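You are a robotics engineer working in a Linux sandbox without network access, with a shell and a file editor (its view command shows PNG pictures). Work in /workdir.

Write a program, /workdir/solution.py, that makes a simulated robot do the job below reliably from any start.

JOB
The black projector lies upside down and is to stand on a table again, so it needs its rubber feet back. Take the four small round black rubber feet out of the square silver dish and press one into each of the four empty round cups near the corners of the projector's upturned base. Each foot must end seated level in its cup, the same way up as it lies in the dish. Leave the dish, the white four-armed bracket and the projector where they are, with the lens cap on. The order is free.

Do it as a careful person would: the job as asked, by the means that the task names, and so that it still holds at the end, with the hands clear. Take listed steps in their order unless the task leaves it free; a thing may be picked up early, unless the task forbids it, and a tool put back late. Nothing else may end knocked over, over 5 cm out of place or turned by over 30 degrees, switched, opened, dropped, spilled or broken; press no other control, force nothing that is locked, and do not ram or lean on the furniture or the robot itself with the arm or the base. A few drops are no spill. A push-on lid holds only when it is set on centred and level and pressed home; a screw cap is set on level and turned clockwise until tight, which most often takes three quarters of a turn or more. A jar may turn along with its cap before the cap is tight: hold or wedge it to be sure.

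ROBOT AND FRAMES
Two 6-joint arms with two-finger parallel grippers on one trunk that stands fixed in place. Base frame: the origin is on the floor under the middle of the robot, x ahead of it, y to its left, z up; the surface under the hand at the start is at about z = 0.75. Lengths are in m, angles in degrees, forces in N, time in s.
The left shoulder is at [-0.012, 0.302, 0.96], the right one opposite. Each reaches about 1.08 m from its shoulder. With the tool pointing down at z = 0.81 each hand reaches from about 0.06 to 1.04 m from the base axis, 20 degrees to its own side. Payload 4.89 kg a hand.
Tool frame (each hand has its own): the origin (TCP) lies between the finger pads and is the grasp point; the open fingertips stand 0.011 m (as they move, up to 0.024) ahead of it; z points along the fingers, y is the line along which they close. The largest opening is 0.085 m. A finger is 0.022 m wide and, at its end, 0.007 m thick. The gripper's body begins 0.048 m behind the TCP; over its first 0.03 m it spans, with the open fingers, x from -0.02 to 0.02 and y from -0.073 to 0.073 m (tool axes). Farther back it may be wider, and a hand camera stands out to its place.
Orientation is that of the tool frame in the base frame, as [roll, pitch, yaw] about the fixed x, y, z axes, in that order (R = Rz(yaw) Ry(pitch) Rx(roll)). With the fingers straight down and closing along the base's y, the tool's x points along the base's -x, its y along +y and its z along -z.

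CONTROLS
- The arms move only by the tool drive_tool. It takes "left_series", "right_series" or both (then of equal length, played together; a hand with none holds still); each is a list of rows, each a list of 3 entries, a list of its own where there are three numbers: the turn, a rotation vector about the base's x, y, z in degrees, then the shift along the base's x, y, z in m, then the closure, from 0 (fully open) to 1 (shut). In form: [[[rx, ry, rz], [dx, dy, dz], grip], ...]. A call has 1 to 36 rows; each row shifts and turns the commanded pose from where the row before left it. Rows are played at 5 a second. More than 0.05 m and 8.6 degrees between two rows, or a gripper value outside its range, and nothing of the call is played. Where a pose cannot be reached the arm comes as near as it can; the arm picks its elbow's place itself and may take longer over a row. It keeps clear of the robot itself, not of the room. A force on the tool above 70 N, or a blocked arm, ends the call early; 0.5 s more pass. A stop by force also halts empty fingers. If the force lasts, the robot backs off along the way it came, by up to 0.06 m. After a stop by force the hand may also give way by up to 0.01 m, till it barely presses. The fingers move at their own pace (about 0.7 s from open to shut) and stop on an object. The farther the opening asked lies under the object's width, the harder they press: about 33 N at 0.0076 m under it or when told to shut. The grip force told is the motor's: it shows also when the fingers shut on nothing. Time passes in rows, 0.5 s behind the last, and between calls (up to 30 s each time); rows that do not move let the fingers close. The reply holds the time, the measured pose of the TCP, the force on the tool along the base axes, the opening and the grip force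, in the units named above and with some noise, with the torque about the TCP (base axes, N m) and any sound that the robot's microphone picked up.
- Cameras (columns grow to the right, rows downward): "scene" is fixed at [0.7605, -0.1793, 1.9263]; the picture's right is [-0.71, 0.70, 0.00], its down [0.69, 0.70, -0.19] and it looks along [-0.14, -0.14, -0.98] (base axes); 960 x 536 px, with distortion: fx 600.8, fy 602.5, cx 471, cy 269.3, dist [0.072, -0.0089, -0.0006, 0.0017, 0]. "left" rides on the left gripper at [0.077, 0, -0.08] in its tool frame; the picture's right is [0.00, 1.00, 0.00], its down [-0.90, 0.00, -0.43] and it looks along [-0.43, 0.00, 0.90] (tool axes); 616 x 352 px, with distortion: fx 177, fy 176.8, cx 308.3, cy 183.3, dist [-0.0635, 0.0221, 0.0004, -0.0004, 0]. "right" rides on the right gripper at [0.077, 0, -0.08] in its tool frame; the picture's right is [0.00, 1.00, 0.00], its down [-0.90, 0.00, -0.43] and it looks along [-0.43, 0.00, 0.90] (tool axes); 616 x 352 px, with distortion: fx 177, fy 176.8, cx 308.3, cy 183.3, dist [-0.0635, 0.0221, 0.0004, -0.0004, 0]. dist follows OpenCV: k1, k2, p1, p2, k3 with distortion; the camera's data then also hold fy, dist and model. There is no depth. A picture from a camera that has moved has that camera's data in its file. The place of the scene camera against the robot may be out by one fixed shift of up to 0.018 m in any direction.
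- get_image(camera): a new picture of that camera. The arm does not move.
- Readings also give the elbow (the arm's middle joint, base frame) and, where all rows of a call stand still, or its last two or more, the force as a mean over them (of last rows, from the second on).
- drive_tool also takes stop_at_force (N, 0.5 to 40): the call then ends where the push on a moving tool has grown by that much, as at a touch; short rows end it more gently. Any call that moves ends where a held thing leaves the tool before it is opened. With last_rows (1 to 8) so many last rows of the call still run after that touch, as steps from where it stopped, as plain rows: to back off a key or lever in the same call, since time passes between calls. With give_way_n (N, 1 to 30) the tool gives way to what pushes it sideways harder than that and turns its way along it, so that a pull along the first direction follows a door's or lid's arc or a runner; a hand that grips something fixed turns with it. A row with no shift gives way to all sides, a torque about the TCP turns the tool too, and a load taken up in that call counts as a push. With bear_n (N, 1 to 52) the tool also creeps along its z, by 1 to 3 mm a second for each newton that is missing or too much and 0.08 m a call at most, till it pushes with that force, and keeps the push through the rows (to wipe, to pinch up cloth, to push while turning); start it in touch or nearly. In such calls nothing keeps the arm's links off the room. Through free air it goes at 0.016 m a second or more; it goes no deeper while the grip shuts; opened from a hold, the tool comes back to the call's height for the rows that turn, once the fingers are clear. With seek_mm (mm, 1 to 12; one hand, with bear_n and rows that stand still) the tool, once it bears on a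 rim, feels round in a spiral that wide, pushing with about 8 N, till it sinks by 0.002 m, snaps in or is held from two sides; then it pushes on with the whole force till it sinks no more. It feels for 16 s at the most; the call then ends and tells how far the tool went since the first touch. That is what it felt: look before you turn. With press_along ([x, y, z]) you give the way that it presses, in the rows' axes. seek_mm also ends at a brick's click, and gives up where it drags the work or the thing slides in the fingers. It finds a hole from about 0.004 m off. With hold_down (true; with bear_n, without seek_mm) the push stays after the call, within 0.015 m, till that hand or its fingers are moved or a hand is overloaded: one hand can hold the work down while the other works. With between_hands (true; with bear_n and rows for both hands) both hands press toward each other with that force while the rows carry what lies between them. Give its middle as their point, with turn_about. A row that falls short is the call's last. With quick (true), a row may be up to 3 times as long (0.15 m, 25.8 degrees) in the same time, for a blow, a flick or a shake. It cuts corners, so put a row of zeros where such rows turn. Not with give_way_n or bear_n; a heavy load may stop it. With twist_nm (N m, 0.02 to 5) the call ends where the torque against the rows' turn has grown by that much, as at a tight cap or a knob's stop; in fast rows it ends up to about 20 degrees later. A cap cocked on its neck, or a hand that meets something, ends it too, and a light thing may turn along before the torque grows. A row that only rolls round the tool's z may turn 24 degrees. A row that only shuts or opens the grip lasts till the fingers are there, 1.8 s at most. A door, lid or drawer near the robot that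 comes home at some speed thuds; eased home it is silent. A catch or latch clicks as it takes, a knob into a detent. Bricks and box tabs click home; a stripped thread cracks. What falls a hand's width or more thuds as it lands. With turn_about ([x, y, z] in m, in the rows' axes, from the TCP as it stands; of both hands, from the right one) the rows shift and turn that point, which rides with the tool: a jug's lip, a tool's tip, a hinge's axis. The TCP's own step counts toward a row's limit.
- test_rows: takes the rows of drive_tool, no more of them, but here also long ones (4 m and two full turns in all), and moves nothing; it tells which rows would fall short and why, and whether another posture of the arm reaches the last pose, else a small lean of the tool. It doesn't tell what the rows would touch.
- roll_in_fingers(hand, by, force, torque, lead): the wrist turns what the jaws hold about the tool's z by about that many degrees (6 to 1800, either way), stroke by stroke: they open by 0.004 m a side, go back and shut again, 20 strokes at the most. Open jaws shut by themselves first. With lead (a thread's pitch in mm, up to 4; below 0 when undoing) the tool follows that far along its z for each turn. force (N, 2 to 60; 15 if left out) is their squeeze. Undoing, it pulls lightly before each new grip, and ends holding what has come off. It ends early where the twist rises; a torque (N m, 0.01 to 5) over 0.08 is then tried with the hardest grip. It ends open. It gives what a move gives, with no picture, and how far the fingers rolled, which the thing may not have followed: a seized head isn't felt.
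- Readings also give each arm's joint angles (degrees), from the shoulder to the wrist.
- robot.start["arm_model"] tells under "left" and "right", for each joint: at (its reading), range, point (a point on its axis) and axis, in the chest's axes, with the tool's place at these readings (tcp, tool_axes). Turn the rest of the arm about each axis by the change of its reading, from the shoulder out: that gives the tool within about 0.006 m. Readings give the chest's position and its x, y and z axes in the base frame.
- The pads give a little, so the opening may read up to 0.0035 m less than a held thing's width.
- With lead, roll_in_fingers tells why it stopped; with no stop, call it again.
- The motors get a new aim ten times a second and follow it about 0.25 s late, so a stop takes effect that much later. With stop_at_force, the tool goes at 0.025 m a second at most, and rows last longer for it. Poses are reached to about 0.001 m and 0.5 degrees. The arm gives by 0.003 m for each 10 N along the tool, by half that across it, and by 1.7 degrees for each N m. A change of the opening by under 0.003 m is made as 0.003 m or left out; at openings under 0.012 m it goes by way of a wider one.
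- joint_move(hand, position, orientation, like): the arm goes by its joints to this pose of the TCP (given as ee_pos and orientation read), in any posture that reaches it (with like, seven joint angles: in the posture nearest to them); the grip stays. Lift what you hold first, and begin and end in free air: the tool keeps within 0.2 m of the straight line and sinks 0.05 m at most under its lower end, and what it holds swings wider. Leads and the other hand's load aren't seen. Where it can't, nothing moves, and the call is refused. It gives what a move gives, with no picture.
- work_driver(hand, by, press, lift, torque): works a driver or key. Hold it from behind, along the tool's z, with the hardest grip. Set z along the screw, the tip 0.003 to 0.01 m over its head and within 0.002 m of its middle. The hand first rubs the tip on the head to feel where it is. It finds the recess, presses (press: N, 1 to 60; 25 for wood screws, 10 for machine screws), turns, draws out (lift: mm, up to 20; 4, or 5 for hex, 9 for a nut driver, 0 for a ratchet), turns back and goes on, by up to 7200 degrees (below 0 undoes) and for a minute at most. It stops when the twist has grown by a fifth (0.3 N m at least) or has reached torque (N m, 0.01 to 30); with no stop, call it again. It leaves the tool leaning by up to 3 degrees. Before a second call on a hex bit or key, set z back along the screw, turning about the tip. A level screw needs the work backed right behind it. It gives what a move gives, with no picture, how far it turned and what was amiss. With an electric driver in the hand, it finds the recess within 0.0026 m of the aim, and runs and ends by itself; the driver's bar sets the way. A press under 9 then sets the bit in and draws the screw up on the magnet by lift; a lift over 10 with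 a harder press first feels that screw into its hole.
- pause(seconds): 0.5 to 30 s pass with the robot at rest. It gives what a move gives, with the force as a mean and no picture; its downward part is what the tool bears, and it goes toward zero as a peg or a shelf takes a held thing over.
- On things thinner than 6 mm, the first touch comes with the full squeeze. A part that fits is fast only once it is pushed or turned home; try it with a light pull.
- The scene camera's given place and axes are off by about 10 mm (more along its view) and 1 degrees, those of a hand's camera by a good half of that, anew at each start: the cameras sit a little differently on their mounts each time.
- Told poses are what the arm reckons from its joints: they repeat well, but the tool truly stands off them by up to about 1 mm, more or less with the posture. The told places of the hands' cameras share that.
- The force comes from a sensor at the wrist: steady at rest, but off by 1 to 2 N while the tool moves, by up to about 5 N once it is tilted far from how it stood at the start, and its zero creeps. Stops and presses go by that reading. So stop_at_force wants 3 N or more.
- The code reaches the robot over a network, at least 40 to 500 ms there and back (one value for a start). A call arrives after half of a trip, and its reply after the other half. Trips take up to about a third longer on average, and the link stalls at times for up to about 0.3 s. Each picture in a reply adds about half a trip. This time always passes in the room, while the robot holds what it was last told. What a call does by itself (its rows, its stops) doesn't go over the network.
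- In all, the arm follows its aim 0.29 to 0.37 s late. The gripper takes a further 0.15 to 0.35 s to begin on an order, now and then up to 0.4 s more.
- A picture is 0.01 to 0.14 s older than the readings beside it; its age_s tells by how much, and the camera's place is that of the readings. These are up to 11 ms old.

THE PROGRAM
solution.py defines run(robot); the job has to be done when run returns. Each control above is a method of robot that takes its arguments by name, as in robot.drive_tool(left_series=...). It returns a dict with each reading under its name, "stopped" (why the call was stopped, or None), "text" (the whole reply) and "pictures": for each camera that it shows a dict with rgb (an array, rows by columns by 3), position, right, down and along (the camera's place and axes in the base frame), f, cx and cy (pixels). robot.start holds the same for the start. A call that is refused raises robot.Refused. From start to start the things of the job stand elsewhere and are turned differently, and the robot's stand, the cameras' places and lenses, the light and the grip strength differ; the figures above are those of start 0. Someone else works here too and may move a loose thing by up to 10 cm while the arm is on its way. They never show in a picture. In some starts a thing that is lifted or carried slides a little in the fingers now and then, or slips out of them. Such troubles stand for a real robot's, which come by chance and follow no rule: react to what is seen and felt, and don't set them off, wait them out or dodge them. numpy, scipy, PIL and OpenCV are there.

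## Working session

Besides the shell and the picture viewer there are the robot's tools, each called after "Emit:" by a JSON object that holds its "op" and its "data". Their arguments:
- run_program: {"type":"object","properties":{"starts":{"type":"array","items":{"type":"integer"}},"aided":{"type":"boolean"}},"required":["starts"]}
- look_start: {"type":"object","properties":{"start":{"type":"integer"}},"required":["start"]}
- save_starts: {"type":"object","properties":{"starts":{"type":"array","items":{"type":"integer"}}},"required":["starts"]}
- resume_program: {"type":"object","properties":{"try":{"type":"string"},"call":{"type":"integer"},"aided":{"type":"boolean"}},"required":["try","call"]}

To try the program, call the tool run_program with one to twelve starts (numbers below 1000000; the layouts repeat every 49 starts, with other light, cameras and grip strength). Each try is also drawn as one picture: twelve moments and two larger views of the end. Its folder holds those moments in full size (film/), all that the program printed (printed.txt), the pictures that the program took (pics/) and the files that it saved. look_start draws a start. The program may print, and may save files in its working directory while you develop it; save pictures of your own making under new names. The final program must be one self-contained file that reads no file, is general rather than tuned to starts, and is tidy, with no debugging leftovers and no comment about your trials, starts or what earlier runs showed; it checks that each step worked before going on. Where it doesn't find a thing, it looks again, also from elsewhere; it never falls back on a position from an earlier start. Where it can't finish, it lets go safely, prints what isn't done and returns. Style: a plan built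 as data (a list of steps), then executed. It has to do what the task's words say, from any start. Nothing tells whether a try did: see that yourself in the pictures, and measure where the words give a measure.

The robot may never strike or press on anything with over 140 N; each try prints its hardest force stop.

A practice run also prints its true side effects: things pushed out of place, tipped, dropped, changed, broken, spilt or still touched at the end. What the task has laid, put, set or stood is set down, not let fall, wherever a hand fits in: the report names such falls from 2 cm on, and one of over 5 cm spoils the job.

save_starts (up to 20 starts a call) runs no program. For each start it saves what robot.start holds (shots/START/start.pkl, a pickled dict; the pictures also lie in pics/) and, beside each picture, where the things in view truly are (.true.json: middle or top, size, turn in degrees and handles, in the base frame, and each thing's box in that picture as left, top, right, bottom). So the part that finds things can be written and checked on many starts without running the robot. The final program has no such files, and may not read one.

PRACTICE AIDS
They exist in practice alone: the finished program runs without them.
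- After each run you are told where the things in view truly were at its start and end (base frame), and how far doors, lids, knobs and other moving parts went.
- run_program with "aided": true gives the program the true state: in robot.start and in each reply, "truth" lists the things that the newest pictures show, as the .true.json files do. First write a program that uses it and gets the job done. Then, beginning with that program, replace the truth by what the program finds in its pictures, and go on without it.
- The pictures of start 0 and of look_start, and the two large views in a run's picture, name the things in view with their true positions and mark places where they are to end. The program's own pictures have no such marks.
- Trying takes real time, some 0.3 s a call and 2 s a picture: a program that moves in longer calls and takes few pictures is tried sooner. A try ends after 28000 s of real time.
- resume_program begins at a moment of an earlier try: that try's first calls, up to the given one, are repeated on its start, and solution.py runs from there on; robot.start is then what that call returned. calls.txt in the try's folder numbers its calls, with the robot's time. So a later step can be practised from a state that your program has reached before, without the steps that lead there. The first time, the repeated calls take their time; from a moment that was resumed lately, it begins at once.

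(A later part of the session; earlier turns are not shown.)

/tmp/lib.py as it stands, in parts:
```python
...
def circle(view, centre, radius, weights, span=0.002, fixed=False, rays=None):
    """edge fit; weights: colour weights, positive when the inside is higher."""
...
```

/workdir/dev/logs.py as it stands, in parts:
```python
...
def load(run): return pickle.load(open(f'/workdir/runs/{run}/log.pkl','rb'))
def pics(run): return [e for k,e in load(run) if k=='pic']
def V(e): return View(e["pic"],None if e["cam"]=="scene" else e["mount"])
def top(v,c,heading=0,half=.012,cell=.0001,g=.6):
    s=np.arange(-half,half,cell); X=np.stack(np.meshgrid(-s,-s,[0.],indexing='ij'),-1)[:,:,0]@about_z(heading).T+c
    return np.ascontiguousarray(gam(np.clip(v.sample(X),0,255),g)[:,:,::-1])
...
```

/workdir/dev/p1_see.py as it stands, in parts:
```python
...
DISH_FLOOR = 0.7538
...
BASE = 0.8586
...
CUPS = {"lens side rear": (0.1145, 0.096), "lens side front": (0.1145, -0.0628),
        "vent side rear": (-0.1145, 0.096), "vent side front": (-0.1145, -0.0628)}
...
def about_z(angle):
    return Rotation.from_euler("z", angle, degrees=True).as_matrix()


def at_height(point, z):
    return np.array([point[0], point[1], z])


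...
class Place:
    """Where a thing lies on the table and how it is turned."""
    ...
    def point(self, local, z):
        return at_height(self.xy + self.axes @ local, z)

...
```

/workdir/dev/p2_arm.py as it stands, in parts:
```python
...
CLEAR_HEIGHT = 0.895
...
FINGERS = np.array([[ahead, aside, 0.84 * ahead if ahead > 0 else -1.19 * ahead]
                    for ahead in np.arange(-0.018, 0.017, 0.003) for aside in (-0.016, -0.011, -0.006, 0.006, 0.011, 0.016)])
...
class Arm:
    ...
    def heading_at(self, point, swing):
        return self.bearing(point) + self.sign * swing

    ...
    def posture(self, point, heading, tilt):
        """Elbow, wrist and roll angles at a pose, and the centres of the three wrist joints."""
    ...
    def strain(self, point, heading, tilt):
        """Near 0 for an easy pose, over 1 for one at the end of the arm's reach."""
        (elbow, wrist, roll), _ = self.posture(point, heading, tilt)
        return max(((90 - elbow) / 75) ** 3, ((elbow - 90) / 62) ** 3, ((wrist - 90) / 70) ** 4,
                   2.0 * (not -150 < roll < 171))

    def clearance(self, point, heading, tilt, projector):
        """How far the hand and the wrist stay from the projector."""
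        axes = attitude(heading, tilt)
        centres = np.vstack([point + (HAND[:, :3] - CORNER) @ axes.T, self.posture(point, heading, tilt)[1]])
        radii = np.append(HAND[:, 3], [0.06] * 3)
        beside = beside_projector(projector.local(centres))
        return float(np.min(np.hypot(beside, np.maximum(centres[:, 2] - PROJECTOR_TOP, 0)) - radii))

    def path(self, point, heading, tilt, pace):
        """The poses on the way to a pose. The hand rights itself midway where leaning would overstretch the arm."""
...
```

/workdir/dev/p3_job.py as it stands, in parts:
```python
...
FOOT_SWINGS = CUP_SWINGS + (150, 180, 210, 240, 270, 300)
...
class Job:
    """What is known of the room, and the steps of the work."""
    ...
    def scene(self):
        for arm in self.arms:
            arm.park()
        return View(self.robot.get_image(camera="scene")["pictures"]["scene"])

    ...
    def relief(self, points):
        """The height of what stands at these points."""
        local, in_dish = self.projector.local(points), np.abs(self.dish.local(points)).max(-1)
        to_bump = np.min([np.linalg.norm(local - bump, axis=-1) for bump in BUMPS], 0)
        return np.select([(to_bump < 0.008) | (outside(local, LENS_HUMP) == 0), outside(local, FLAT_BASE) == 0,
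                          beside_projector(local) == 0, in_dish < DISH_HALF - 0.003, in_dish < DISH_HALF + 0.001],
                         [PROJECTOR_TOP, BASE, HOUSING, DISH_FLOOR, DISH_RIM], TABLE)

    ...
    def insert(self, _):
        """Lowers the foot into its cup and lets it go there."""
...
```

```bash
cd /workdir; sed -n 331,600p dev/p3_job.py; cat dev/hook.py dev/tests.py dev/keys.py
```

```text
                             (at_height(descent, CARRY_OVER_BASE), swings[1]), (descent, swings[1])):
            if np.linalg.norm(point - arm.point) > 0.001 or abs(arm.swing_at(arm.point, arm.heading) - swing) > 1:
                arm.move(point, arm.heading_at(point, swing), pace=CARRY_PACE, rest=0)
            dbg_drop(self, point, climb, via)  #dbg
        arm.move(end, heading, pace=CARRY_PACE)

    def let_go(self):
        """Sets the held foot on what is below it. Gives the point at which the fingers opened."""
        arm = self.arm
        point = arm.touch(0.022)
        arm.move(grip=OPEN, rest=2)
        arm.shift(up=0.014, pace=0.005, rest=0)
        return point

    def put_in_dish(self):
        middle = self.dish.point((0, 0), DISH_FLOOR)
        self.bring(at_height(middle, CARRY_OVER_TABLE), self.way_to_foot(self.arm, middle, self.arm.tilt)[1])
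        return self.let_go()

    def turn_over(self, foot):
        """Turns a foot in the dish over in two goes: onto its side, then onto its other face."""
        arm = self.arm
        spot = at_height(foot, DISH_FLOOR)
        cost, heading = self.way_to_foot(arm, spot, *TURNING_TILTS)
        dbg('turn over', round(cost, 2), arm.swing_at(spot, heading))  #dbg
        for _ in range(2):
            spot = spot - 0.003 * about_z(heading)[:, 0]
            self.pinch(spot + FOOT_HEIGHT / 2 * UP, heading, TURNING_TILTS[0])
            arm.move(tilt=TURNING_TILTS[1], pace=0.03)
            spot = at_height(self.let_go(), DISH_FLOOR) - 0.003 * about_z(heading)[:, 0]
            arm.move(tilt=LEAN, rest=0)
            dbg('  turned', theld(arm, True))  #dbg

    def sight_cup(self, guess):
        """The cup's centre from its brass insert or, where its floor glares, from that. Else None."""
        view = self.arm.look()
        for radius in (BRASS_RADIUS, CUP_RADIUS):
            centre, size, share = fit_circle(view, guess, radius, BRASS, span=0.0025)
            dbg('  cup', tcup(centre), 'vs guess', mm(centre - guess)[:2], mm(size), round(share, 2))  #dbg
            right_size = min(abs(size - BRASS_RADIUS), abs(size - CUP_RADIUS)) < 0.0005
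            if share > 0.8 and right_size and apart(centre, guess) < 0.005:
                return centre
        return None

    def feel_level(self, cup):
        """The height of the projector's base beside a cup, as the arm reckons it."""
        arm, corner = self.arm, np.array(CUPS[cup])
        for inward in ((0.004, 0.028), (0.028, 0.012), (0.004, 0.05)):
            local = corner - np.sign(corner) * inward
            arm.rise(CARRY_OVER_BASE)
            arm.move(self.projector.point(local, CARRY_OVER_BASE), rest=0)
            arm.move(self.projector.point(local, BASE + 0.008))
            level = arm.touch(0.013)[2]
            if abs(level - BASE) < 0.0022:
                return level
        raise Trouble("the projector's base is not at its height")

    def feel_foot(self, ahead=0.0):
        """Touches what stands in the cup. Gives how much higher it is than a seated foot."""
        arm, target = self.arm, self.target
        arm.rise(PROJECTOR_TOP + 0.006)
        arm.settle(at_height(target.centre, PROJECTOR_TOP + 0.006) + ahead * about_z(target.heading)[:, 0], 0.0006)
        return arm.touch(0.013)[2] - target.level - (PROJECTOR_TOP - BASE)

    def sits_level(self):
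        """Feels across the near and the far part of the foot."""
        heights = [self.feel_foot(ahead) for ahead in (-0.003, 0.003)]
        dbg('  heights', mm(heights), tall(self.arm) and tseat(self.target.centre))  #dbg
        if max(heights) < -0.0012:
            raise Trouble("no foot is in the cup")
        return max(heights) < 0.0008 and np.ptp(heights) < 0.0008

    def take_out(self):
        """Takes a foot that does not sit right off its cup."""
        target = self.target
        feet = self.inspect(target.centre, 0.006, masked=())
        self.pinch(feet[0].centre if feet else at_height(target.centre, PROJECTOR_TOP), target.heading, target.tilt,
                   floor=target.level + CUP_RIM - BASE)

    # The steps

    def prepare(self, _):
        """Finds the things and shares the cups out among the arms."""
        view = self.first_scene = self.scene()
        self.projector = next(self.guesses(see_projector, see_projector(view, (0.65, 0.0), 0.47)), None)
        self.dish = next(self.guesses(see_dish, see_dish(view, (0.65, 0.0), 0.47)), None)
        if self.projector is None or self.dish is None:
            raise Trouble("the dish or the projector is not in sight")
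        self.share_out()
        for arm in self.arms[::-1]:
            if arm in self.shares.values() and not arm.calibrated:
                self.calibrate(arm)

    def measure(self, cup):
        """Finds the cup's centre by sight and the height of the base beside it by touch."""
        self.use(self.shares[cup])
        arm = self.arm
        if not arm.calibrated:
            self.calibrate(arm)
        arm.move(grip=SHUT)
        self.find_projector()
        guess = self.projector.point(CUPS[cup], CUP_FLOOR)
        cost, heading, tilt = self.way_to_cup(arm, cup)
        if cost > 1.3:
            self.share_out()
            if self.shares[cup] is not arm:
                raise Trouble("the cup is out of this arm's reach")
        arm.travel(at_height(guess, CLEAR_HEIGHT) - 0.04 * about_z(heading)[:, 0], heading, tilt)
        sights = []
        for offset in CUP_VIEWS[::-1]:
            arm.move(guess + about_z(heading) @ offset)
            sights.append(self.sight_cup(guess))
        sights = [centre for centre in sights if centre is not None]
        self.target = Target(np.median(sights or [guess], 0), heading, tilt, self.feel_level(cup), bool(sights))
        dbg('  level', mm(self.target.level - BASE), 'local', mm(self.projector.local(self.target.centre) - CUPS[cup]))  #dbg

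    def fetch(self, _):
        """Takes a foot out of the dish or, once that is empty, one that has strayed."""
        arm, tilt = self.arm, self.target.tilt
        if not self.target.empty:
            return
        arm.rise(grip=OPEN)
        self.find_dish()
        dbg_fetch(self)  #dbg
        for _ in range(4):
            centre = self.foot_in_dish(tilt)
            foot = self.search() if centre is None else Foot(1.0, centre, True)
            if foot.upright or apart(foot.centre, self.dish.xy) > 0.018:
                floor = at_height(foot.centre, foot.centre[2] - 0.0035)
                self.pinch(foot.centre, self.way_to_foot(arm, floor, tilt)[1], tilt)
            if foot.upright:
                return
            self.turn_over(foot.centre if arm.load is None else self.put_in_dish())
        raise Trouble("the foot would not turn over")

    def carry(self, _):
        """Brings the foot to just before its cup and checks that the cup is still there."""
        target = self.target
        if not target.empty:
            return
        points = [target.centre + about_z(target.heading) @ offset for offset in CUP_VIEWS]
        self.bring(points[0], target.heading)
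        for point in points:
            self.arm.move(point, pace=CARRY_PACE)
            centre = self.sight_cup(target.centre)
            dbg('  held', theld(self.arm), self.arm.reading('gripper_force'))  #dbg
            if centre is not None and apart(centre, target.centre) < 0.001:
                return
        raise Trouble("the cup is not where it was")

    def insert(self, _):
        """Lowers the foot into its cup and lets it go there."""
        arm, target = self.arm, self.target
        if not target.empty:
            return
        axes, rim = about_z(target.heading), target.level + CUP_RIM - BASE
        aim = target.centre - axes[:, 0] * (arm.load[0] - 0.0002)
        aim = aim + dbg_miss(self)  #dbg
        arm.move(at_height(aim, arm.point[2]), pace=0.015, rest=0)
        for ahead, aside in ((0, 0), (1, 0), (-1, 0), (0, 1), (0, -1), (0, 0)):
            arm.settle(at_height(aim + axes @ [0.0011 * ahead, 0.0009 * aside, 0], rim + 0.005))
            height = arm.touch(0.009)[2]
            dbg('  try', ahead, aside, 'over rim', mm(height - rim), theld(arm, True))  #dbg
            if dbg_forced(): break  #dbg
            if height < rim + 0.0006:
                break
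        arm.move(grip=AJAR, rest=2)
        arm.shift(up=0.01, pace=0.005, rest=0)

    def press(self, cup):
        """Presses the foot home and checks that it is there, dark side up and down in its cup."""
        arm, target = self.arm, self.target
        top = at_height(target.centre, PROJECTOR_TOP)
        arm.rise(CARRY_OVER_BASE)
        arm.move(at_height(top, PROJECTOR_TOP + 0.008) - 0.027 * about_z(target.heading)[:, 0])
        upright = arm.look().brightness(top) < arm.pale
        dbg('  released', tseat(top), upright)  #dbg
        arm.move(at_height(top, PROJECTOR_TOP + 0.008), grip=SHUT)
        for radius in (0.0015, 0.0022, 0.003, 0.0) if upright else ():
            if self.sits_level():
                self.feel_foot()
                arm.bear_down(PRESS_FORCE)
                if self.sits_level():
                    arm.rise(CARRY_OVER_BASE)
                    self.seated.add(cup)
                    return
            if radius:
                self.feel_foot()
                arm.stir(radius)
        arm.rise(CARRY_OVER_BASE)
        self.take_out()
        raise Trouble("the foot did not sit right in its cup")

    def recover(self):
        """Gets the hand clear after a failed step. A foot that it still holds goes back into the dish."""
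        arm = self.arm
        for _ in range(3):
            self.mishaps = [point for point in self.mishaps if apart(point, arm.point) > 0.02] + [arm.point]
            try:
                if arm.way_back is not None:
                    arm.move(*arm.way_back)
                if arm.load is not None:
                    self.find_projector()
                    self.find_dish()
                    self.put_in_dish()
                if arm.grip == PINCH:
                    arm.move(grip=OPEN, rest=2)
                arm.rise()
                return
            except Trouble as trouble:
                print(f"While getting clear: {trouble}.")

    def finish(self):
        """Sets down what a hand may still hold and takes both hands away."""
        for arm in self.arms:
            try:
                if arm.load is not None:
                    arm.touch(arm.point[2] - TABLE + 0.003)
                    arm.move(grip=OPEN, rest=2)
                arm.park()
            except Trouble as trouble:
                print(f"While taking the hands away: {trouble}.")


def steps_for(cup):
    return [Step(action, cup) for action in (Job.measure, Job.fetch, Job.carry, Job.insert, Job.press)]


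def execute(job, plan):
    """Works through the steps. When one fails, all steps for its cup go to the end of the plan again."""
    whole, plan, failures = plan, list(plan), collections.Counter()
    while plan:
        step = plan.pop(0)
        dbg('==', step.action.__name__, step.cup, job.arm.reply['clock'])  #dbg
        try:
            step.action(job, step.cup)
        except Trouble as trouble:
            print(f"{step.action.__name__} ({step.cup or 'all cups'}): {trouble}.")
            dbg('TROUBLE', step.action.__name__, trouble, 'at', job.arm.measured(), tall(job.arm))  #dbg
            job.recover()
            failures[step.cup] += 1
            plan = [other for other in plan if other.cup != step.cup]
            if failures[step.cup] < TRIES:
                plan += [other for other in whole if other.cup == step.cup]


def run(robot):
    job = Job(robot)
    execute(job, [Step(Job.prepare, None)])
    order = sorted(job.shares, key=lambda cup: job.shares[cup] is not job.arm)
    execute(job, [step for cup in order for step in steps_for(cup)])
    job.finish()
    job.scene(); dbg('END', tall())  #dbg
    missing = [cup for cup in CUPS if cup not in job.seated]
    print(f"Not done: no foot is seated in these cups: {', '.join(missing)}." if missing else "All four feet are seated.")


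# ---- development only
import pickle, sys
np.set_printoptions(precision=4, suppress=True, linewidth=200)
LOG, TRUE = [], {'now': [], 'all': {}}
def dbg(*a): LOG.append(('say', ' '.join(map(str, a))))
def mm(v): return (np.asarray(v) * 1000).round(1)
def _named(n): return [t for t in TRUE['now'] if n in t['name']]
def _near(n, p, key='centre'):
    T = _named(n)
    return min(T, key=lambda t: np.linalg.norm(np.array(t[key]) - p)) if T else None
def tdish(d):
    t = TRUE['all'].get('screw dish')
    return None if not t or d is None else (mm(d.xy - t['centre'][:2]).tolist(), d.yaw)
def tproj(d):
    t = TRUE['all'].get('projector')
    return d and (t and (mm(d.xy - t['centre'][:2]).tolist(), round((d.yaw - t['yaw'] + 180) % 360 - 180, 1)) or 'found')
def tfoot(p):
    t = _near('rubber foot', p); return t and mm(p - t['centre']).tolist()
def tcup(p):
    t = _near('foot cup', p, 'top'); return t and mm(p - t['top'])[:2].tolist()
def theld(arm, fresh=False):
    if fresh and TRUE['all']: arm.look()
    t = _near('rubber foot', arm.measured())
    return t and (mm(about_z(arm.heading).T @ (t['centre'] - arm.measured())).tolist(), t['tilt'])
def tseat(p):
    t, c = _near('rubber foot', p), _near('foot cup', p, 'top')
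    return t and c and (mm(np.array(t['centre']) - c['top']).tolist(), t['tilt'])
def tall(arm=None):
    if arm and TRUE['all']: arm.look()
    return [(t['centre'], t['tilt']) for t in _named('rubber foot')]
EV = {'n': 0}
def _event():
    t = TRUE['all'].get('projector')
    if not t: return None
    EV.setdefault('plan', TESTS.get(min(KEYS, key=lambda k: apart(KEYS[k], t['centre']) + abs((KEYS[k][2] - t['yaw'] + 180) % 360 - 180) / 1000), {}))
    return EV['plan'].get(EV['n'])
def _done(): dbg('TEST', EV['plan'].pop(EV['n']))
def dbg_fetch(job):
    EV['n'] += 1
    if _event() in ('flip', 'flipdrop'):
        kind = _event(); _done()
        job.turn_over(job.foot_in_dish(LEAN))
        if kind == 'flipdrop':
            f = job.search(); job.pinch(f.centre, job.way_to_foot(job.arm, at_height(f.centre, DISH_FLOOR), LEAN)[1], LEAN)
            p = job.projector.point((0.05, 0.0), CARRY_OVER_BASE)
            job.bring(p, job.way_to_foot(job.arm, at_height(p, BASE), LEAN)[1]); job.let_go(); raise Trouble('test')
def dbg_miss(job):
    if isinstance(_event(), tuple):
        d = about_z(job.arm.heading) @ [_event()[0] / 1000, _event()[1] / 1000, 0]; _done(); return d
    return 0
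def dbg_drop(job, point, climb, via):
    e, arm = _event(), job.arm
    top = point[2] > 0.87 and apart(point, climb) < 1e-6
    if e == 'edge' and top:
        for p in np.linspace(point, via, 60):
            if job.relief(p) > 0.8 and beside_projector(job.projector.local(p + 0.012 * (point - via) / np.linalg.norm(point - via))) == 0: break
        arm.move(p, arm.heading_at(p, arm.swing_at(arm.point, arm.heading)))
    elif not (e == 'low' and point is climb or e == 'high' and top or e == 'via' and point is via): return
    _done()
    job.robot.drive_tool(**{arm.side + '_series': [[[0, 0, 0], [0, 0, 0], g] for g in (OPEN, OPEN, OPEN, PINCH, PINCH)]})
    arm.move()
class Spy:
    def __init__(s, r): s._r = r; s.last = r.start; s._note(r.start)
    def __getattr__(s, k): return getattr(s._r, k)
    def _note(s, L):
        if 'truth' in L:
            TRUE['now'] = L['truth']; TRUE['all'].update({t['name']: t for t in L['truth']})
    def drive_tool(s, **k):
        s.last = s._r.drive_tool(**k)
        heard = [x for x in s.last if 'sound' in x or 'heard' in x or 'microphone' in x]
        if heard: dbg('SOUND', [(x, s.last[x]) for x in heard], s.last['clock'])
        return s.last
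    def get_image(s, camera):
        L = s._r.get_image(camera=camera); s._note(L)
        f = sys._getframe(1); names = []
        while f and len(names) < 4: names.append(f.f_code.co_name); f = f.f_back
        arm = sys._getframe(1).f_locals.get('self')
        if 'theld' not in names:
            LOG.append(('pic', dict(where=names, cam=camera, pic=L['pictures'][camera], truth=L.get('truth'), mount=getattr(arm, 'mount', np.zeros(6)),
                                    point=arm.measured() if hasattr(arm, 'measured') else None, heading=getattr(arm, 'heading', None), tilt=getattr(arm, 'tilt', None), grip=getattr(arm, 'grip', None), clock=s.last.get('clock'))))
        return L
_run = run
def run(robot):
    try: _run(Spy(robot))
    finally:
        pickle.dump(LOG, open('log.pkl', 'wb')); open('dbg.txt', 'w').write('\n'.join(e for k, e in LOG if k == 'say') + '\n')
def dbg_forced(): return any(k == 'say' and e.startswith('TEST (') for k, e in LOG[-8:])
TESTS = {6: {1: (1.5, 0), 2: (-2, 0), 3: (0, 2), 4: (1.5, -1.5)}, 9: {1: (2.5, 0), 2: (0, -2.5), 3: (-1.5, 1.5), 4: (3.5, 0)},
         12: {1: (0, 3.5), 2: (-3, 0), 3: (2, 0), 4: (0, 1.5)}, 13: {1: (-1.5, 0), 2: (2, 2), 3: (0, -1.8), 4: (1.8, 0)}}
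KEYS = {0: [0.636, -0.359, -171.0], 1: [0.627, 0.297, -3.0], 2: [0.885, -0.01, -80.0], 3: [0.821, -0.05, -81.0], 4: [0.613, -0.33, -164.0], 5: [0.87, 0.163, -82.0], 6: [0.915, -0.046, -78.0], 7: [0.596, 0.305, 28.0], 8: [0.842, -0.14, -87.0], 9: [0.662, 0.266, 55.0], 10: [0.821, 0.068, -73.0], 11: [0.855, 0.146, -67.0], 12: [0.745, 0.201, -23.0], 13: [0.833, 0.077, -17.0], 14: [0.661, 0.268, 3.0], 15: [0.856, 0.123, -34.0], 16: [0.625, -0.285, 178.0], 17: [0.652, 0.3, -35.0], 18: [0.922, 0.104, -27.0], 19: [0.899, 0.113, -50.0], 20: [0.78, -0.095, 177.0], 21: [0.85, 0.139, -77.0], 22: [0.663, 0.206, -12.0], 23: [0.824, 0.002, -29.0], 24: [0.962, 0.099, -110.0], 25: [0.848, 0.072, -115.0], 26: [0.646, 0.271, -26.0], 27: [0.913, 0.062, -124.0], 28: [0.592, 0.326, 1.0], 29: [0.846, 0.069, -124.0], 30: [0.655, 0.251, 16.0], 31: [0.716, 0.199, -16.0], 32: [0.791, 0.046, -21.0], 33: [0.901, 0.007, -70.0], 34: [0.829, -0.019, -75.0], 35: [0.955, 0.187, -9.0], 36: [0.638, 0.323, 49.0], 37: [0.963, 0.0, -96.0], 38: [0.893, 0.107, -104.0], 39: [0.682, 0.15, -23.0]}
```

```bash
cd /workdir; ls runs | tail -12; cat dev/show.sh dev/sumrun.sh dev/logs.py; grep -n "STOP\|TROUBLE" runs/018_start13/dbg.txt | cut -c1-220 | head -20
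```

```text
015_start5
016_start0
017_start10
017_start11
017_start12
017_start6
017_start7
017_start9
018_start12
018_start13
018_start6
018_start9
#!/bin/bash
# show.sh RUN regex before after
grep -vE "^  (cup|cal|dish score|level|held)|^(projector|dish|share)|^== (carry|insert|press)" /workdir/runs/$1/dbg.txt | grep -E -m${5:-1} -B$3 -A$4 "$2" | sed -E 's/np.float(32|64)//g; s/np\.//g; s/ +/ /g' | cut -c1-230
#!/bin/bash
# sumrun.sh NNN pattern
for d in /workdir/runs/$1_start*; do echo "--- $(basename $d)"; grep -E "$2" $d/dbg.txt | cut -c1-${3:-200}; done
import sys,pickle; sys.path[:0]=['/tmp','/workdir/dev']
from sol import *; from view import grid,gam,crop
def load(run): return pickle.load(open(f'/workdir/runs/{run}/log.pkl','rb'))
def pics(run): return [e for k,e in load(run) if k=='pic']
def V(e): return View(e["pic"],None if e["cam"]=="scene" else e["mount"])
def top(v,c,heading=0,half=.012,cell=.0001,g=.6):
    s=np.arange(-half,half,cell); X=np.stack(np.meshgrid(-s,-s,[0.],indexing='ij'),-1)[:,:,0]@about_z(heading).T+c
    return np.ascontiguousarray(gam(np.clip(v.sample(X),0,255),g)[:,:,::-1])
def label(im,t): cv2.putText(im,str(t),(3,14),0,.45,(0,255,255),1); return im
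76:TROUBLE press the fingers missed the foot at [ 0.9244 -0.0163  0.8697] [([0.97, 0.135, 0.868], 0), ([0.926, -0.018, 0.869], 29)]
92:STOP None [-33.3 -28.4   0.5] 0.01
93:TROUBLE carry left arm: it fell short of its aim at [0.7063 0.0294 0.8775] [([0.97, 0.135, 0.868], 0), ([0.706, 0.03, 0.88], 2), ([0.597, -0.029, 0.756], 0)]
125:TROUBLE press the foot did not sit right in its cup at [0.7067 0.0486 0.8821] [([0.97, 0.135, 0.868], 0), ([0.706, 0.049, 0.883], 28), ([0.596, -0.029, 0.756], 0), ([0.926, -0.018, 0.869], 28)]
149:STOP stopped in row 3 (left hand): the held thing left the tool; the commanded pose is now the measured one [-0.6 -0.8 -0.3] 0.006
150:TROUBLE press left arm: the foot slipped out of the fingers at [ 0.9249 -0.0175  0.882 ] [([0.97, 0.135, 0.868], 0), ([0.926, -0.018, 0.869], 28)]
218:STOP stopped in row 3 (left hand): the held thing left the tool; the commanded pose is now the measured one [ 0.1 -0.4 -0.9] 0.006
219:TROUBLE press left arm: the foot slipped out of the fingers at [ 0.9256 -0.018   0.8813] [([0.97, 0.135, 0.868], 0), ([0.926, -0.018, 0.869], 28)]
241:STOP stopped in row 3 (left hand): the held thing left the tool; the commanded pose is now the measured one [ 0.1  1.  -1.1] 0.006
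242:TROUBLE press left arm: the foot slipped out of the fingers at [ 0.926  -0.0172  0.8811] [([0.97, 0.135, 0.868], 0), ([0.926, -0.018, 0.869], 28)]
263:STOP stopped in row 3 (left hand): the held thing left the tool; the commanded pose is now the measured one [ 0.6  0.6 -0.2] 0.006
264:TROUBLE press left arm: the foot slipped out of the fingers at [ 0.9263 -0.0171  0.882 ] [([0.97, 0.135, 0.868], 0), ([0.926, -0.018, 0.869], 28)]
285:TROUBLE press the fingers missed the foot at [ 0.9249 -0.0173  0.8697] [([0.97, 0.135, 0.868], 0), ([0.926, -0.018, 0.869], 29)]
```

```bash
cd /workdir; grep -n "STOP\|TROUBLE" runs/018_start12/dbg.txt | cut -c1-220 | head -20; head -c 1500 runs/018_start13/calls.txt; python3 -c "
import json,glob
t=json.load(open(glob.glob('shots/9/pics/*scene.true.json')[0]))
t=t if isinstance(t,list) else t.get('things',t)
for x in t: print({k:v for k,v in x.items() if k in ('name','centre','top','size','yaw')})
"
```

```text
73:TROUBLE press no foot is in the cup at [0.8294 0.0986 0.8679] [([0.888, 0.247, 0.868], 0), ([0.648, -0.068, 0.756], 0), ([0.648, -0.032, 0.756], 0)]
102:TROUBLE press the fingers missed the foot at [0.6735 0.3321 0.8688] [([0.888, 0.247, 0.868], 0), ([0.679, 0.33, 0.869], 38), ([0.815, 0.102, 0.864], 48)]
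150:TROUBLE fetch the fingers missed the foot at [0.813  0.1033 0.865 ] [([0.888, 0.247, 0.868], 0), ([0.815, 0.101, 0.864], 42)]
170:STOP None [ 3.4  1.1 10.5] 0.02
171:TROUBLE press left arm: it fell short of its aim at [0.6773 0.3282 0.8675] [([0.89, 0.245, 0.868], 0), ([0.68, 0.33, 0.869], 38), ([0.816, 0.1, 0.864], 40), ([0.617, 0.187, 0.868], 0)]
172:STOP None [ -2.   -1.4 -10.6] 0.0187
238:TROUBLE fetch no loose foot is in sight at [ 0.7661 -0.0156  0.8701] [([0.89, 0.246, 0.868], 0), ([0.677, 0.335, 0.869], 142), ([0.816, 0.1, 0.864], 40), ([0.617, 0.187, 0.868], 0)]
255:TROUBLE press the fingers missed the foot at [0.6784 0.3323 0.87  ] [([0.889, 0.246, 0.868], 0), ([0.676, 0.333, 0.87], 140), ([0.816, 0.1, 0.864], 39), ([0.617, 0.186, 0.868], 0)]
322:TROUBLE fetch no loose foot is in sight at [ 0.7154 -0.1234  0.7799] []
338:STOP stopped in row 3 (left hand): the held thing left the tool; the commanded pose is now the measured one [3.5 0.4 2.3] 0.006
339:TROUBLE press left arm: stopped in row 3 (left hand): the held thing left the tool; the commanded pose is now the measured one at [0.6781 0.3321 0.8705] [([0.889, 0.246, 0.868], 0), ([0.676, 0.333, 0.869], 157), ([0.
356:STOP None [-8.5 51.7 -0.4] 0.0187
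357:TROUBLE fetch left arm: it fell short of its aim at [ 0.7296 -0.053   0.8946] [([0.616, 0.186, 0.868], 0)]
374:TROUBLE press the fingers missed the foot at [0.6761 0.3316 0.8698] [([0.889, 0.246, 0.868], 0), ([0.816, 0.1, 0.864], 39), ([0.675, 0.333, 0.868], 179), ([0.616, 0.186, 0.868], 0)]
391:STOP None [-6.6 52.7 -1. ] 0.0187
392:TROUBLE fetch left arm: it fell short of its aim at [ 0.7315 -0.0521  0.894 ] [([0.616, 0.186, 0.868], 0)]
409:TROUBLE press the fingers missed the foot at [0.6761 0.3317 0.8692] [([0.889, 0.246, 0.868], 0), ([0.816, 0.1, 0.864], 39), ([0.675, 0.333, 0.868], 178), ([0.616, 0.186, 0.868], 0)]
1 3.4 s drive_tool
2 6.7 s drive_tool
3 6.9 s get_image
4 16.3 s drive_tool
5 16.5 s get_image
6 19.1 s drive_tool
7 19.3 s get_image
8 21.7 s drive_tool
9 21.9 s get_image
10 23.6 s drive_tool
11 23.9 s get_image
12 25.6 s drive_tool
13 25.9 s get_image
14 28.5 s drive_tool
15 28.7 s get_image
16 31.2 s drive_tool
17 31.4 s get_image
18 33.1 s drive_tool
19 35.5 s drive_tool
20 37.0 s drive_tool
21 37.2 s get_image
22 38.8 s drive_tool
23 42.2 s drive_tool
24 43.9 s drive_tool
25 44.2 s get_image
26 46.7 s drive_tool
27 48.2 s drive_tool
28 50.6 s drive_tool
29 50.8 s get_image
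30 53.1 s drive_tool
31 54.3 s drive_tool
32 54.5 s get_image
33 55.9 s drive_tool
34 56.2 s get_image
35 57.6 s drive_tool
36 57.8 s get_image
37 59.8 s drive_tool
38 62.0 s drive_tool
39 65.3 s drive_tool
40 67.0 s drive_tool
41 70.4 s drive_tool
42 70.6 s get_image
43 73.0 s drive_tool
44 73.2 s get_image
45 75.1 s drive_tool
46 75.3 s get_image
47 76.5 s drive_tool
48 77.7 s drive_tool
49 78.9 s drive_tool
50 81.9 s drive_tool
51 83.0 s drive_tool
52 84.2 s drive_tool
53 85.3 s drive_tool
54 86.6 s drive_tool
55 87.7 s drive_tool
56 89.0 s drive_tool
57 90.6 s drive_tool
58 92.1 s drive_tool
59 92.3 s get_image
60 93.7 s drive_tool
61 96.0 s drive_tool
62 100.3 s drive_tool
63 102.5 s drive_tool
64 103.8 s drive_tool
65 105.1 s drive_tool
66 105.3 s get_image
67 106.7 s drive_tool
68 107.7 s drive_tool
69 109.0 s drive_tool
70 110.1 s drive_tool
71 111.3 s drive_tool
72 112.4 s drive_tool
73 113.6{'name': 'lens side rear foot cup', 'top': [0.648, 0.415, 0.865], 'size': [0.012, 0.012], 'yaw': 55.0}
{'name': 'lens side front foot cup', 'top': [0.779, 0.325, 0.865], 'size': [0.012, 0.012], 'yaw': 55.0}
{'name': 'vent side rear foot cup', 'top': [0.518, 0.227, 0.865], 'size': [0.012, 0.012], 'yaw': 55.0}
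{'name': 'vent side front foot cup', 'top': [0.648, 0.137, 0.865], 'size': [0.012, 0.012], 'yaw': 55.0}
{'name': 'screw dish', 'centre': [0.58, -0.05, 0.756], 'size': [0.09, 0.09, 0.012], 'yaw': -90.0}
{'name': 'projector', 'centre': [0.662, 0.266, 0.81], 'size': [0.32, 0.281, 0.12], 'yaw': 55.0}
{'name': 'lens cap', 'centre': [0.836, 0.245, 0.822], 'size': [0.09, 0.09, 0.008], 'yaw': 55.0}
{'name': 'ceiling bracket', 'centre': [1.206, -0.29, 0.775], 'size': [0.141, 0.141, 0.003], 'yaw': -90.0}
{'name': 'tilt foot', 'centre': [0.75, 0.225, 0.857], 'size': [0.018, 0.018, 0.018], 'yaw': 55.0}
{'name': 'focus ring', 'centre': [0.828, 0.25, 0.822]}
{'name': 'dust filter', 'centre': [0.557, 0.167, 0.817], 'size': [0.007, 0.051, 0.074], 'yaw': 55.0}
```

```bash
cd /workdir; sed -n 77,100p runs/018_start13/dbg.txt | cut -c1-200; grep share runs/018_start13/dbg.txt | head -2; sed -n 345,358p runs/018_start12/dbg.txt | cut -c1-200; ls runs/018_start13; cat > /tmp/a.py <<'E'
import sys; sys.path.insert(0,'/workdir/dev')
from logs import *
L=load('018_start13'); n=0
for i,(k,e) in enumerate(L):
    if k=='say' and e.startswith('STOP None'):
        for k2,e2 in L[i-14:i+8]:
            if k2=='pic': print(e2['where'][1:3],e2['point'],round(e2['heading'],1),e2['tilt'],e2['clock'])
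        break
st=pickle.load(open('/workdir/shots/13/start.pkl','rb'))
print(st['arm_model']['left']['range'], st['arm_model']['left']['at'])
E
python3 /tmp/a.py
```

```text
== measure vent side rear 418.6
projector ([0.5, -1.2], 0.2)
  cup [-0.4, -0.5] vs guess [-1.1  0.6] 3.4 1.0
  cup [-0.5, -0.3] vs guess [-1.2  0.8] 3.4 1.0
  cup [-0.1, 0.1] vs guess [-0.9  1.2] 3.3 1.0
  level 0.4 local [-1.3  0.4]
== fetch vent side rear 435.1
  dish score 0.78 ([2.0, 0.0], 0.0)
dish ([2.0, 0.0], 0.0) ([1.9, 0.3], 0.1)
  dish score 0.82 ([0.0, -2.0], 0.0)
foot 2 [0.1, -0.1, 0.3] 5.2 1.0
  unsettled [ 0.1 -0.6  0.2]
grip floor -2.6 up 0.3 0.01 10.9
held [-0.1 -0.6  2.3] true ([0.8, -0.7, 2.3], 2)
== carry vent side rear 481.2
STOP None [-33.3 -28.4   0.5] 0.01
TROUBLE carry left arm: it fell short of its aim at [0.7063 0.0294 0.8775] [([0.97, 0.135, 0.868], 0), ([0.706, 0.03, 0.88], 2), ([0.597, -0.029, 0.756], 0)]
projector ([0.1, -1.1], 0.2)
  dish score 0.79 ([1.0, -1.0], 0.0)
dish ([1.0, -1.0], 0.0) ([2.3, 0.4], 0.1)
== measure vent side front 530.4
projector ([0.2, -1.0], 0.1)
  cup [-0.5, 0.1] vs guess [-0.9  0.9] 3.3 1.0
  cup [-0.6, -0.1] vs guess [-1.   0.6] 3.4 1.0
share l 0.27 cup 12/40; l 0.27 cup 12/40; l 0.27 cup 30/40; l 0.27 cup 30/40;
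  level 0.5 local [-1.3  0.3]
== fetch lens side front 1990.6
  dish score 0.67 ([0.0, -2.0], 0.0)
dish ([0.0, -2.0], 0.0) ([-0.6, 1.0], -0.2)
  dish score 0.67 ([0.0, 0.0], 0.0)
  dish score 0.64 ([-2.0, -2.0], 0.0)
  dish score 0.72 ([0.0, 0.0], 0.0)
  inspect [0.6781 0.3321 0.8586] 0.06 [(np.float32(0.52), np.False_, [-2.4, -8.4, -14.0]), (np.float32(0.44), np.True_, [-27.9, -6.4, -10.0]), (np.float32(0.36), np.True_, [-36.4, -23.4, -18.0])]
  inspect [0.6736 0.3246 0.8586] 0.008 []
  inspect [0.6481 0.3266 0.847 ] 0.008 [(np.float32(0.41), np.True_, [-29.4, -11.9, -20.0])]
  inspect [ 0.7134 -0.1237  0.75  ] 0.06 [(np.float32(0.39), np.True_, None), (np.float32(0.38), np.True_, None)]
STOP None [-8.5 51.7 -0.4] 0.0187
TROUBLE fetch left arm: it fell short of its aim at [ 0.7296 -0.053   0.8946] [([0.616, 0.186, 0.868], 0)]
== measure vent side rear 2040.5
calls.txt
dbg.txt
film
film.png
log.pkl
pics
printed.txt
solution.py
['look_over', 'find'] [0.5163 0.038  0.9395] -54.2 40.0 439.2
['look_from_near', 'foot_in_dish'] [0.5417 0.0069 0.7878] -54.0 40.0 441.8
['look_from_near', 'foot_in_dish'] [ 0.575  -0.0758  0.7674] -342.2 40.0 457.3
['tall', 'execute'] [0.7063 0.0294 0.8775] 112.2 39.70006827771441 491.5
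['look_over', 'find'] [0.7451 0.1401 0.9393] -36.0 40.0 509.7
['look_over', 'find'] [0.5153 0.0372 0.9387] -54.2 40.0 512.5
[[-170.0, 170.0], [-95.0, 112.0], [0.0, 0.0], [2.0, 164.0], [-66.0, 273.0], [-170.0, 170.0], [-175.0, 175.0]] [10.36, 0.91, 0.0, 82.92, 83.83, 89.98, 10.38]
```

```bash
cd /workdir; cat dev/t_plan.py; cat > /tmp/a.py <<'E'
import sys; sys.path.insert(0,'/workdir/dev')
from logs import *
class R: pass
r=R(); r.start=pickle.load(open('/workdir/shots/13/start.pkl','rb'))
j=Job(r); arm=j.arms[1]
P=pics('018_start13'); e=[e for e in P if e['clock'] and abs(e['clock']-457.3)<.2][0]
T={t['name']:t for t in e['truth']}; print(T['screw dish'])
j.dish=Place(T['screw dish']['centre'],T['screw dish']['yaw']); j.projector=Place((.833,.077),-17)
p=np.array([.5988,-.068,DISH_FLOOR])
for swing in FOOT_SWINGS:
    h=arm.heading_at(p,swing); poses=[(p+about_z(h)@o,h,40) for o in ([0,0,0],[-.025,0,.014])]
    f=p+FINGERS@about_z(h).T; snag=np.maximum(j.relief(f)-f[:,2]-.001,0)
    print(swing,round(h),arm.posture(p,h,40)[0].round(),round(max(arm.strain(*q) for q in poses+[(at_height(p,CLEAR_HEIGHT),h,40)]),2),round(min(arm.clearance(*q,j.projector) for q in poses),3),round((snag.max()+3*snag.mean())/.008,2))
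E
python3 /tmp/a.py
```

```text
import sys; sys.path[:0]=['/tmp','/workdir/dev']
from sol import *; from view import shot,named
for s in range(40):
    S,T=shot(s); pr=named(T,'projector')[0]; d=named(T,'screw dish')[0]
    class R: start=S
    j=Job(R); j.projector=Place(pr['centre'],pr['yaw']); j.dish=Place(d['centre'],0)
    print(s,end=' '); j.share_out(list(CUPS))
{'name': 'screw dish', 'centre': [0.58, -0.05, 0.756], 'size': [0.09, 0.09, 0.012], 'yaw': -90.0, 'tilt': 0, 'foot_top_z': [0.75, 0.762]}
12 -54 [109.  72. 157.] 0.05 0.009 0.0
20 -62 [108.  66. 148.] 0.05 -0.0 0.0
30 -72 [106.  60. 137.] 0.04 -0.011 0.0
45 -87 [102.  53. 118.] 0.08 -0.023 0.0
60 -102 [96. 50. 98.] 0.11 -0.024 0.0
80 -122 [84. 51. 72.] 0.09 -0.039 0.0
100 -142 [70. 57. 51.] 0.05 -0.045 0.0
120 -162 [54. 65. 33.] 0.2 -0.028 0.0
150 -192 [32. 80. 12.] 1.03 -0.012 0.0
180 -222 [19. 96. -7.] 1.73 0.016 0.0
210 -252 [ 34. 111. -27.] 0.86 0.044 0.0
240 -282 [ 57. 124. -52.] 0.15 0.049 0.0
270 -312 [ 79. 130. -87.] 0.11 0.05 0.0
300 -342 [  94.  124. -126.] 0.06 0.049 0.0
```

```bash
cd /workdir; for r in 015 017; do for d in runs/${r}_start*; do echo "-- $d"; grep -E "^held|^  try|^  released" $d/dbg.txt | sed -E 's/np.float(32|64)//g; s/np\.//g; s/ +/ /g; s/over rim//; s/released/REL/' | tr '\n' ' ' | sed 's/held/\nheld/g' | cut -c1-230 | grep -v '^$' | grep try; done; done
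```

```text
-- runs/015_start0
held [-0.4 0.2 1.4] 0.65 true ([-1.2, -0.1, 1.4], 0)  try 0 0 [0.1 0.1]  -0.1 ([-1.3, -0.0, 1.5], 0)  REL ([0.0, 0.0, 3.0], 0) 
held [-0.5 0.1 1.3] 0.48 true ([-0.8, -0.6, 1.1], 0)  try 0 0 [-0.3 -0.1]  -0.0 ([-1.0, 0.6, 0.4], 0)  REL ([0.0, 0.0, 3.0], 0) 
held [-0.9 0.4 2. ] 0.6 true ([-0.3, 0.6, 1.8], 1)  try 0 0 [ 0.1 -0.2]  0.9 ([-0.4, 0.0, 1.8], 2)  try 1 0 [-0.1 -0.1]  1.0 ([-0.5, -0.8, 1.7], 2)  try -1 0 [-0.2 -0. ]  -0.0 ([-0.4, -0.3, 1.7], 2)  REL ([0.0, 0.0, 3.0], 0) 
-- runs/015_start1
held [-0.7 -0. 2.3] 0.5 true ([-0.4, 0.6, 2.1], 0)  try 0 0 [ 0.3 -0.1]  0.1 ([-0.3, 0.1, 2.3], 1)  REL ([0.0, 0.0, 3.0], 0) 
held [ 0.1 -0.4 2.3] 0.58 true ([0.0, 0.8, 2.3], 0)  try 0 0 [-0.1 -0. ]  -0.1 ([0.1, -0.2, 2.2], 0)  REL ([0.0, 1.0, 3.0], 0) 
held [ 0.3 -0.1 2.4] 0.6 true ([0.8, 0.5, 2.9], 0)  try 0 0 [-0.6 -0.2]  0.3 ([0.8, 0.1, 2.8], 0)  REL ([0.0, 0.0, 3.0], 0) 
held [-0.4 -0.4 2.5] 0.56 true ([-0.1, 0.8, 2.8], 0)  try 0 0 [0. 0.3]  0.2 ([-0.4, 0.5, 2.9], 1)  REL ([0.0, 0.0, 3.0], 0) 
-- runs/015_start2
held [-0. 1.5 1.5] 0.31 true ([-0.7, -0.7, 1.3], 1)  try 0 0 [ 0.3 -0.3]  -0.2 ([-0.7, 0.9, 1.6], 0)  REL ([0.0, -1.0, 4.0], 9) 
held [-0. 1.4 1.7] 0.35 true ([-0.8, -0.3, 1.3], 0)  try 0 0 [ 0.3 -0.3]  -0.1 ([0.2, 0.4, 0.6], 0)  REL ([0.0, 0.0, 3.0], 0) 
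held [0.3 0.1 1.9] 0.65 true ([0.2, -0.2, 2.1], 0)  try 0 0 [0.1 0.2]  -0.1 ([0.6, -0.3, 0.7], 0)  REL ([0.0, 0.0, 3.0], 0) 
held [-0.6 -0.2 1.9] 0.58 true ([-0.3, 0.1, 1.8], 0)  try 0 0 [-0. -0.3]  0.0 ([-0.2, 0.7, 2.6], 0)  REL ([0.0, 0.0, 3.0], 0) 
-- runs/015_start3
held [0.4 0.4 1.9] 0.42 true ([-0.0, 0.2, 1.9], 0)  try 0 0 [-0.3 -0.3]  -0.3 ([-0.0, 0.2, 2.6], 0)  REL ([0.0, -1.0, 4.0], 12) 
held [-0.2 0.6 1.8] 0.4 true ([-0.8, 0.5, 2.4], 0)  try 0 0 [-0.1 -0.1]  -0.0 ([-0.2, -0.1, 2.5], 1)  REL ([1.0, 0.0, 3.0], 8) 
held [-0.9 0.5 1.7] 0.23 true ([-0.1, 0.5, 1.7], 1)  try 0 0 [ 0.3 -0.1]  -0.0 ([-0.5, 0.2, 1.4], 1)  REL ([1.0, 0.0, 4.0], 13) 
held [0.1 0.7 1.7] 0.33 true ([-0.2, -0.0, 2.0], 0)  try 0 0 [-0.4 -0.4]  -0.2 ([0.4, -0.1, 1.6], 0)  REL ([0.0, -1.0, 4.0], 12) 
-- runs/015_start4
held [-0.5 0.6 2. ] 0.58 true ([0.8, 0.4, 2.4], 0)  try 0 0 [-0.2 -0.3]  0.3 ([1.2, -0.2, 2.3], 0)  REL ([1.0, 0.0, 3.0], 0) 
held [-0.5 -2.1 1.9] 0.23 true ([1.5, 0.0, 1.6], 1)  try 0 0 [ 0.1 -0. ]  0.0 ([1.9, 0.2, 2.5], 0)  REL ([-1.0, 0.0, 4.0], 10) 
held [-0.6 0.6 1.6] 0.6 true ([1.0, 0.2, 2.0], 0)  try 0 0 [-0.7 0.2]  0.1 ([0.6, -0.1, 1.1], 9)  REL ([1.0, 0.0, 3.0], 0) 
held [-0.6 0.5 1.6] 0.56 true ([1.3, 0.4, 1.7], 0)  try 0 0 [-0.5 -0.2]  0.0 ([1.1, 0.3, 1.1], 0)  REL ([1.0, -1.0, 4.0], 13) 
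-- runs/015_start5
held [-1.1 0.2 2.1] 0.54 true ([-0.8, -0.9, 2.2], 1)  try 0 0 [0.2 0.4]  0.1 ([-0.5, 0.3, 2.5], 1)  REL ([1.0, -1.0, 3.0], 0) 
held [-0.3 -0.7 1.8] 0.56 true ([-0.7, 0.1, 2.1], 0)  try 0 0 [-0.4 -0.1]  -0.0 ([-0.2, 0.3, 1.7], 0)  REL ([0.0, -1.0, 3.0], 0) 
held [0. 0.6 1.8] 0.54 true ([0.0, -0.5, 1.8], 0)  try 0 0 [0.4 0.1]  0.1 ([-0.4, -0.3, 1.4], 1)  REL ([0.0, -1.0, 4.0], 10) 
-- runs/017_start10
held [0.1 0.3 1.8] true ([0.5, 0.1, 2.0], 0)  try 0 0  0.4 ([0.4, 0.3, 2.3], 0)  REL ([2.0, -1.0, 4.0], 36) True 
held [-0.2 -0.2 2.2] true ([0.1, 0.2, 2.2], 0)  try 0 0  -0.0 ([0.1, 0.7, 2.8], 1)  REL ([1.0, 0.0, 3.0], 0) True 
held [ 0.2 -0.3 2.2] true ([0.2, -0.2, 2.2], 2)  try 0 0  -0.0 ([0.3, 0.7, 2.7], 2)  REL ([0.0, 1.0, 3.0], 0) True 
held [0.4 0.1 2.7] true ([1.2, 0.1, 0.9], 5)  try 0 0  0.6 ([2.1, -0.1, 1.2], 5)  REL ([0.0, 0.0, 4.0], 10) True 
-- runs/017_start11
held [-0.8 0.1 3.1] true ([-0.3, 0.2, 3.9], 0)  try 0 0  0.1 ([-1.2, -0.3, 2.2], 1)  REL ([-1.0, 0.0, 3.0], 0) True 
held [-0.3 0. 3.1] true ([-0.5, -0.2, 2.9], 1)  try 0 0  -0.0 ([-0.2, -0.4, 4.2], 10)  REL ([-1.0, 1.0, 3.0], 0) True 
held [ 0.1 -0. 3. ] true ([0.1, 0.5, 3.3], 1)  try 0 0  -0.2 ([0.7, -0.3, 4.0], 0)  REL ([0.0, 0.0, 3.0], 0) True 
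held [ 0.4 -0. 4. ] true ([1.5, -0.0, 3.8], 1)  try 0 0  -0.2 ([1.2, -0.1, 2.9], 1)  REL ([-1.0, -1.0, 4.0], 12) True 
-- runs/017_start12
held [ 0.5 -0.7 1.8] true ([0.8, 0.2, 2.2], 0)  try 0 0  -0.1 ([1.0, -0.4, 2.4], 0)  REL ([0.0, 2.0, 4.0], 36) True 
held [-0.2 -0.2 1.3] true ([0.6, -0.5, 1.3], 0)  try 0 0  -0.4 ([0.2, -0.4, 1.6], 1)  REL ([0.0, -1.0, 3.0], 0) True 
held [ 0.3 -0.3 2. ] true ([0.8, -0.3, 1.6], 1)  try 0 0  -0.2 ([0.8, 0.0, 2.7], 1)  REL ([-1.0, 0.0, 3.0], 0) True  REL ([0.0, 1.0, 4.0], 26) True 
-- runs/017_start6
held [ 0.3 -0.1 2.2] true ([0.9, 0.7, 2.3], 0)  try 0 0  0.5 ([1.0, -0.1, 2.7], 0)  REL ([1.0, 0.0, 4.0], 28) True 
held [0.1 0.3 2.2] true ([0.5, 0.2, 2.1], 0)  try 0 0  -0.1 ([-0.2, 0.0, 3.1], 1)  REL ([0.0, 0.0, 3.0], 0) True 
held [-0.4 -0. 1.5] true ([-1.9, 0.1, 1.4], 0)  try 0 0  -0.1 ([-2.0, -0.2, 2.5], 0)  REL ([-1.0, 0.0, 3.0], 0) True 
held [-0.1 0.3 2.1] true ([0.9, -0.3, 2.4], 1)  try 0 0  -0.1 ([1.2, 0.3, 2.9], 1)  REL ([1.0, 1.0, 4.0], 23) True 
held [ 0. -0.3 2.1] true ([-1.3, 0.2, 2.1], 0)  try 0 0  0.1 ([-1.5, 0.4, 2.3], 0)  REL ([0.0, -1.0, 3.0], 0) True 
-- runs/017_start7
held [ 0.1 -0. 2.5] true ([-0.4, 0.5, 2.4], 1)  try 0 0  -0.2 ([-1.0, -0.5, 2.9], 0)  REL ([-1.0, 0.0, 3.0], 0) True 
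-- runs/017_start9
held [ 0.3 -0.4 1.7] true ([-1.0, -0.0, 2.0], 0)  try 0 0  0.0 ([-0.8, -0.4, 1.5], 0)  REL ([0.0, 0.0, 3.0], 0) True 
held [-0.1 -0.5 1.7] true ([0.1, 0.5, 2.1], 0)  try 0 0  0.1 ([-0.1, -0.3, 1.5], 0)  REL ([-1.0, 0.0, 4.0], 14) True 
```

```bash
cd /workdir; cat > /tmp/a.py <<'E'
import sys; sys.path.insert(0,'/workdir/dev')
from logs import *
ims=[]
for run in ('015_start1','017_start10'):
    e=[e for e in pics(run) if 'find_projector' in e['where']][1]
    t=[t for t in e['truth'] if t['name']=='projector'][0]
    pl=Place(t['centre'],t['yaw']); cell=.0005
    im=top(V(e),pl.point((0,0),BASE),t['yaw']+90,half=.17,cell=cell,g=.5)
    for c in CUPS.values():
        c=np.array(c); l=c-np.sign(c)*(0.012,0.032)
        cv2.circle(im,(int((.17+l[0])/cell),int((.17-l[1])/cell)),10,(0,0,255),1)
    ims.append(im)
cv2.imwrite('/tmp/v.png',np.hstack(ims))
E
python3 /tmp/a.py
```

```text
(no output)
```

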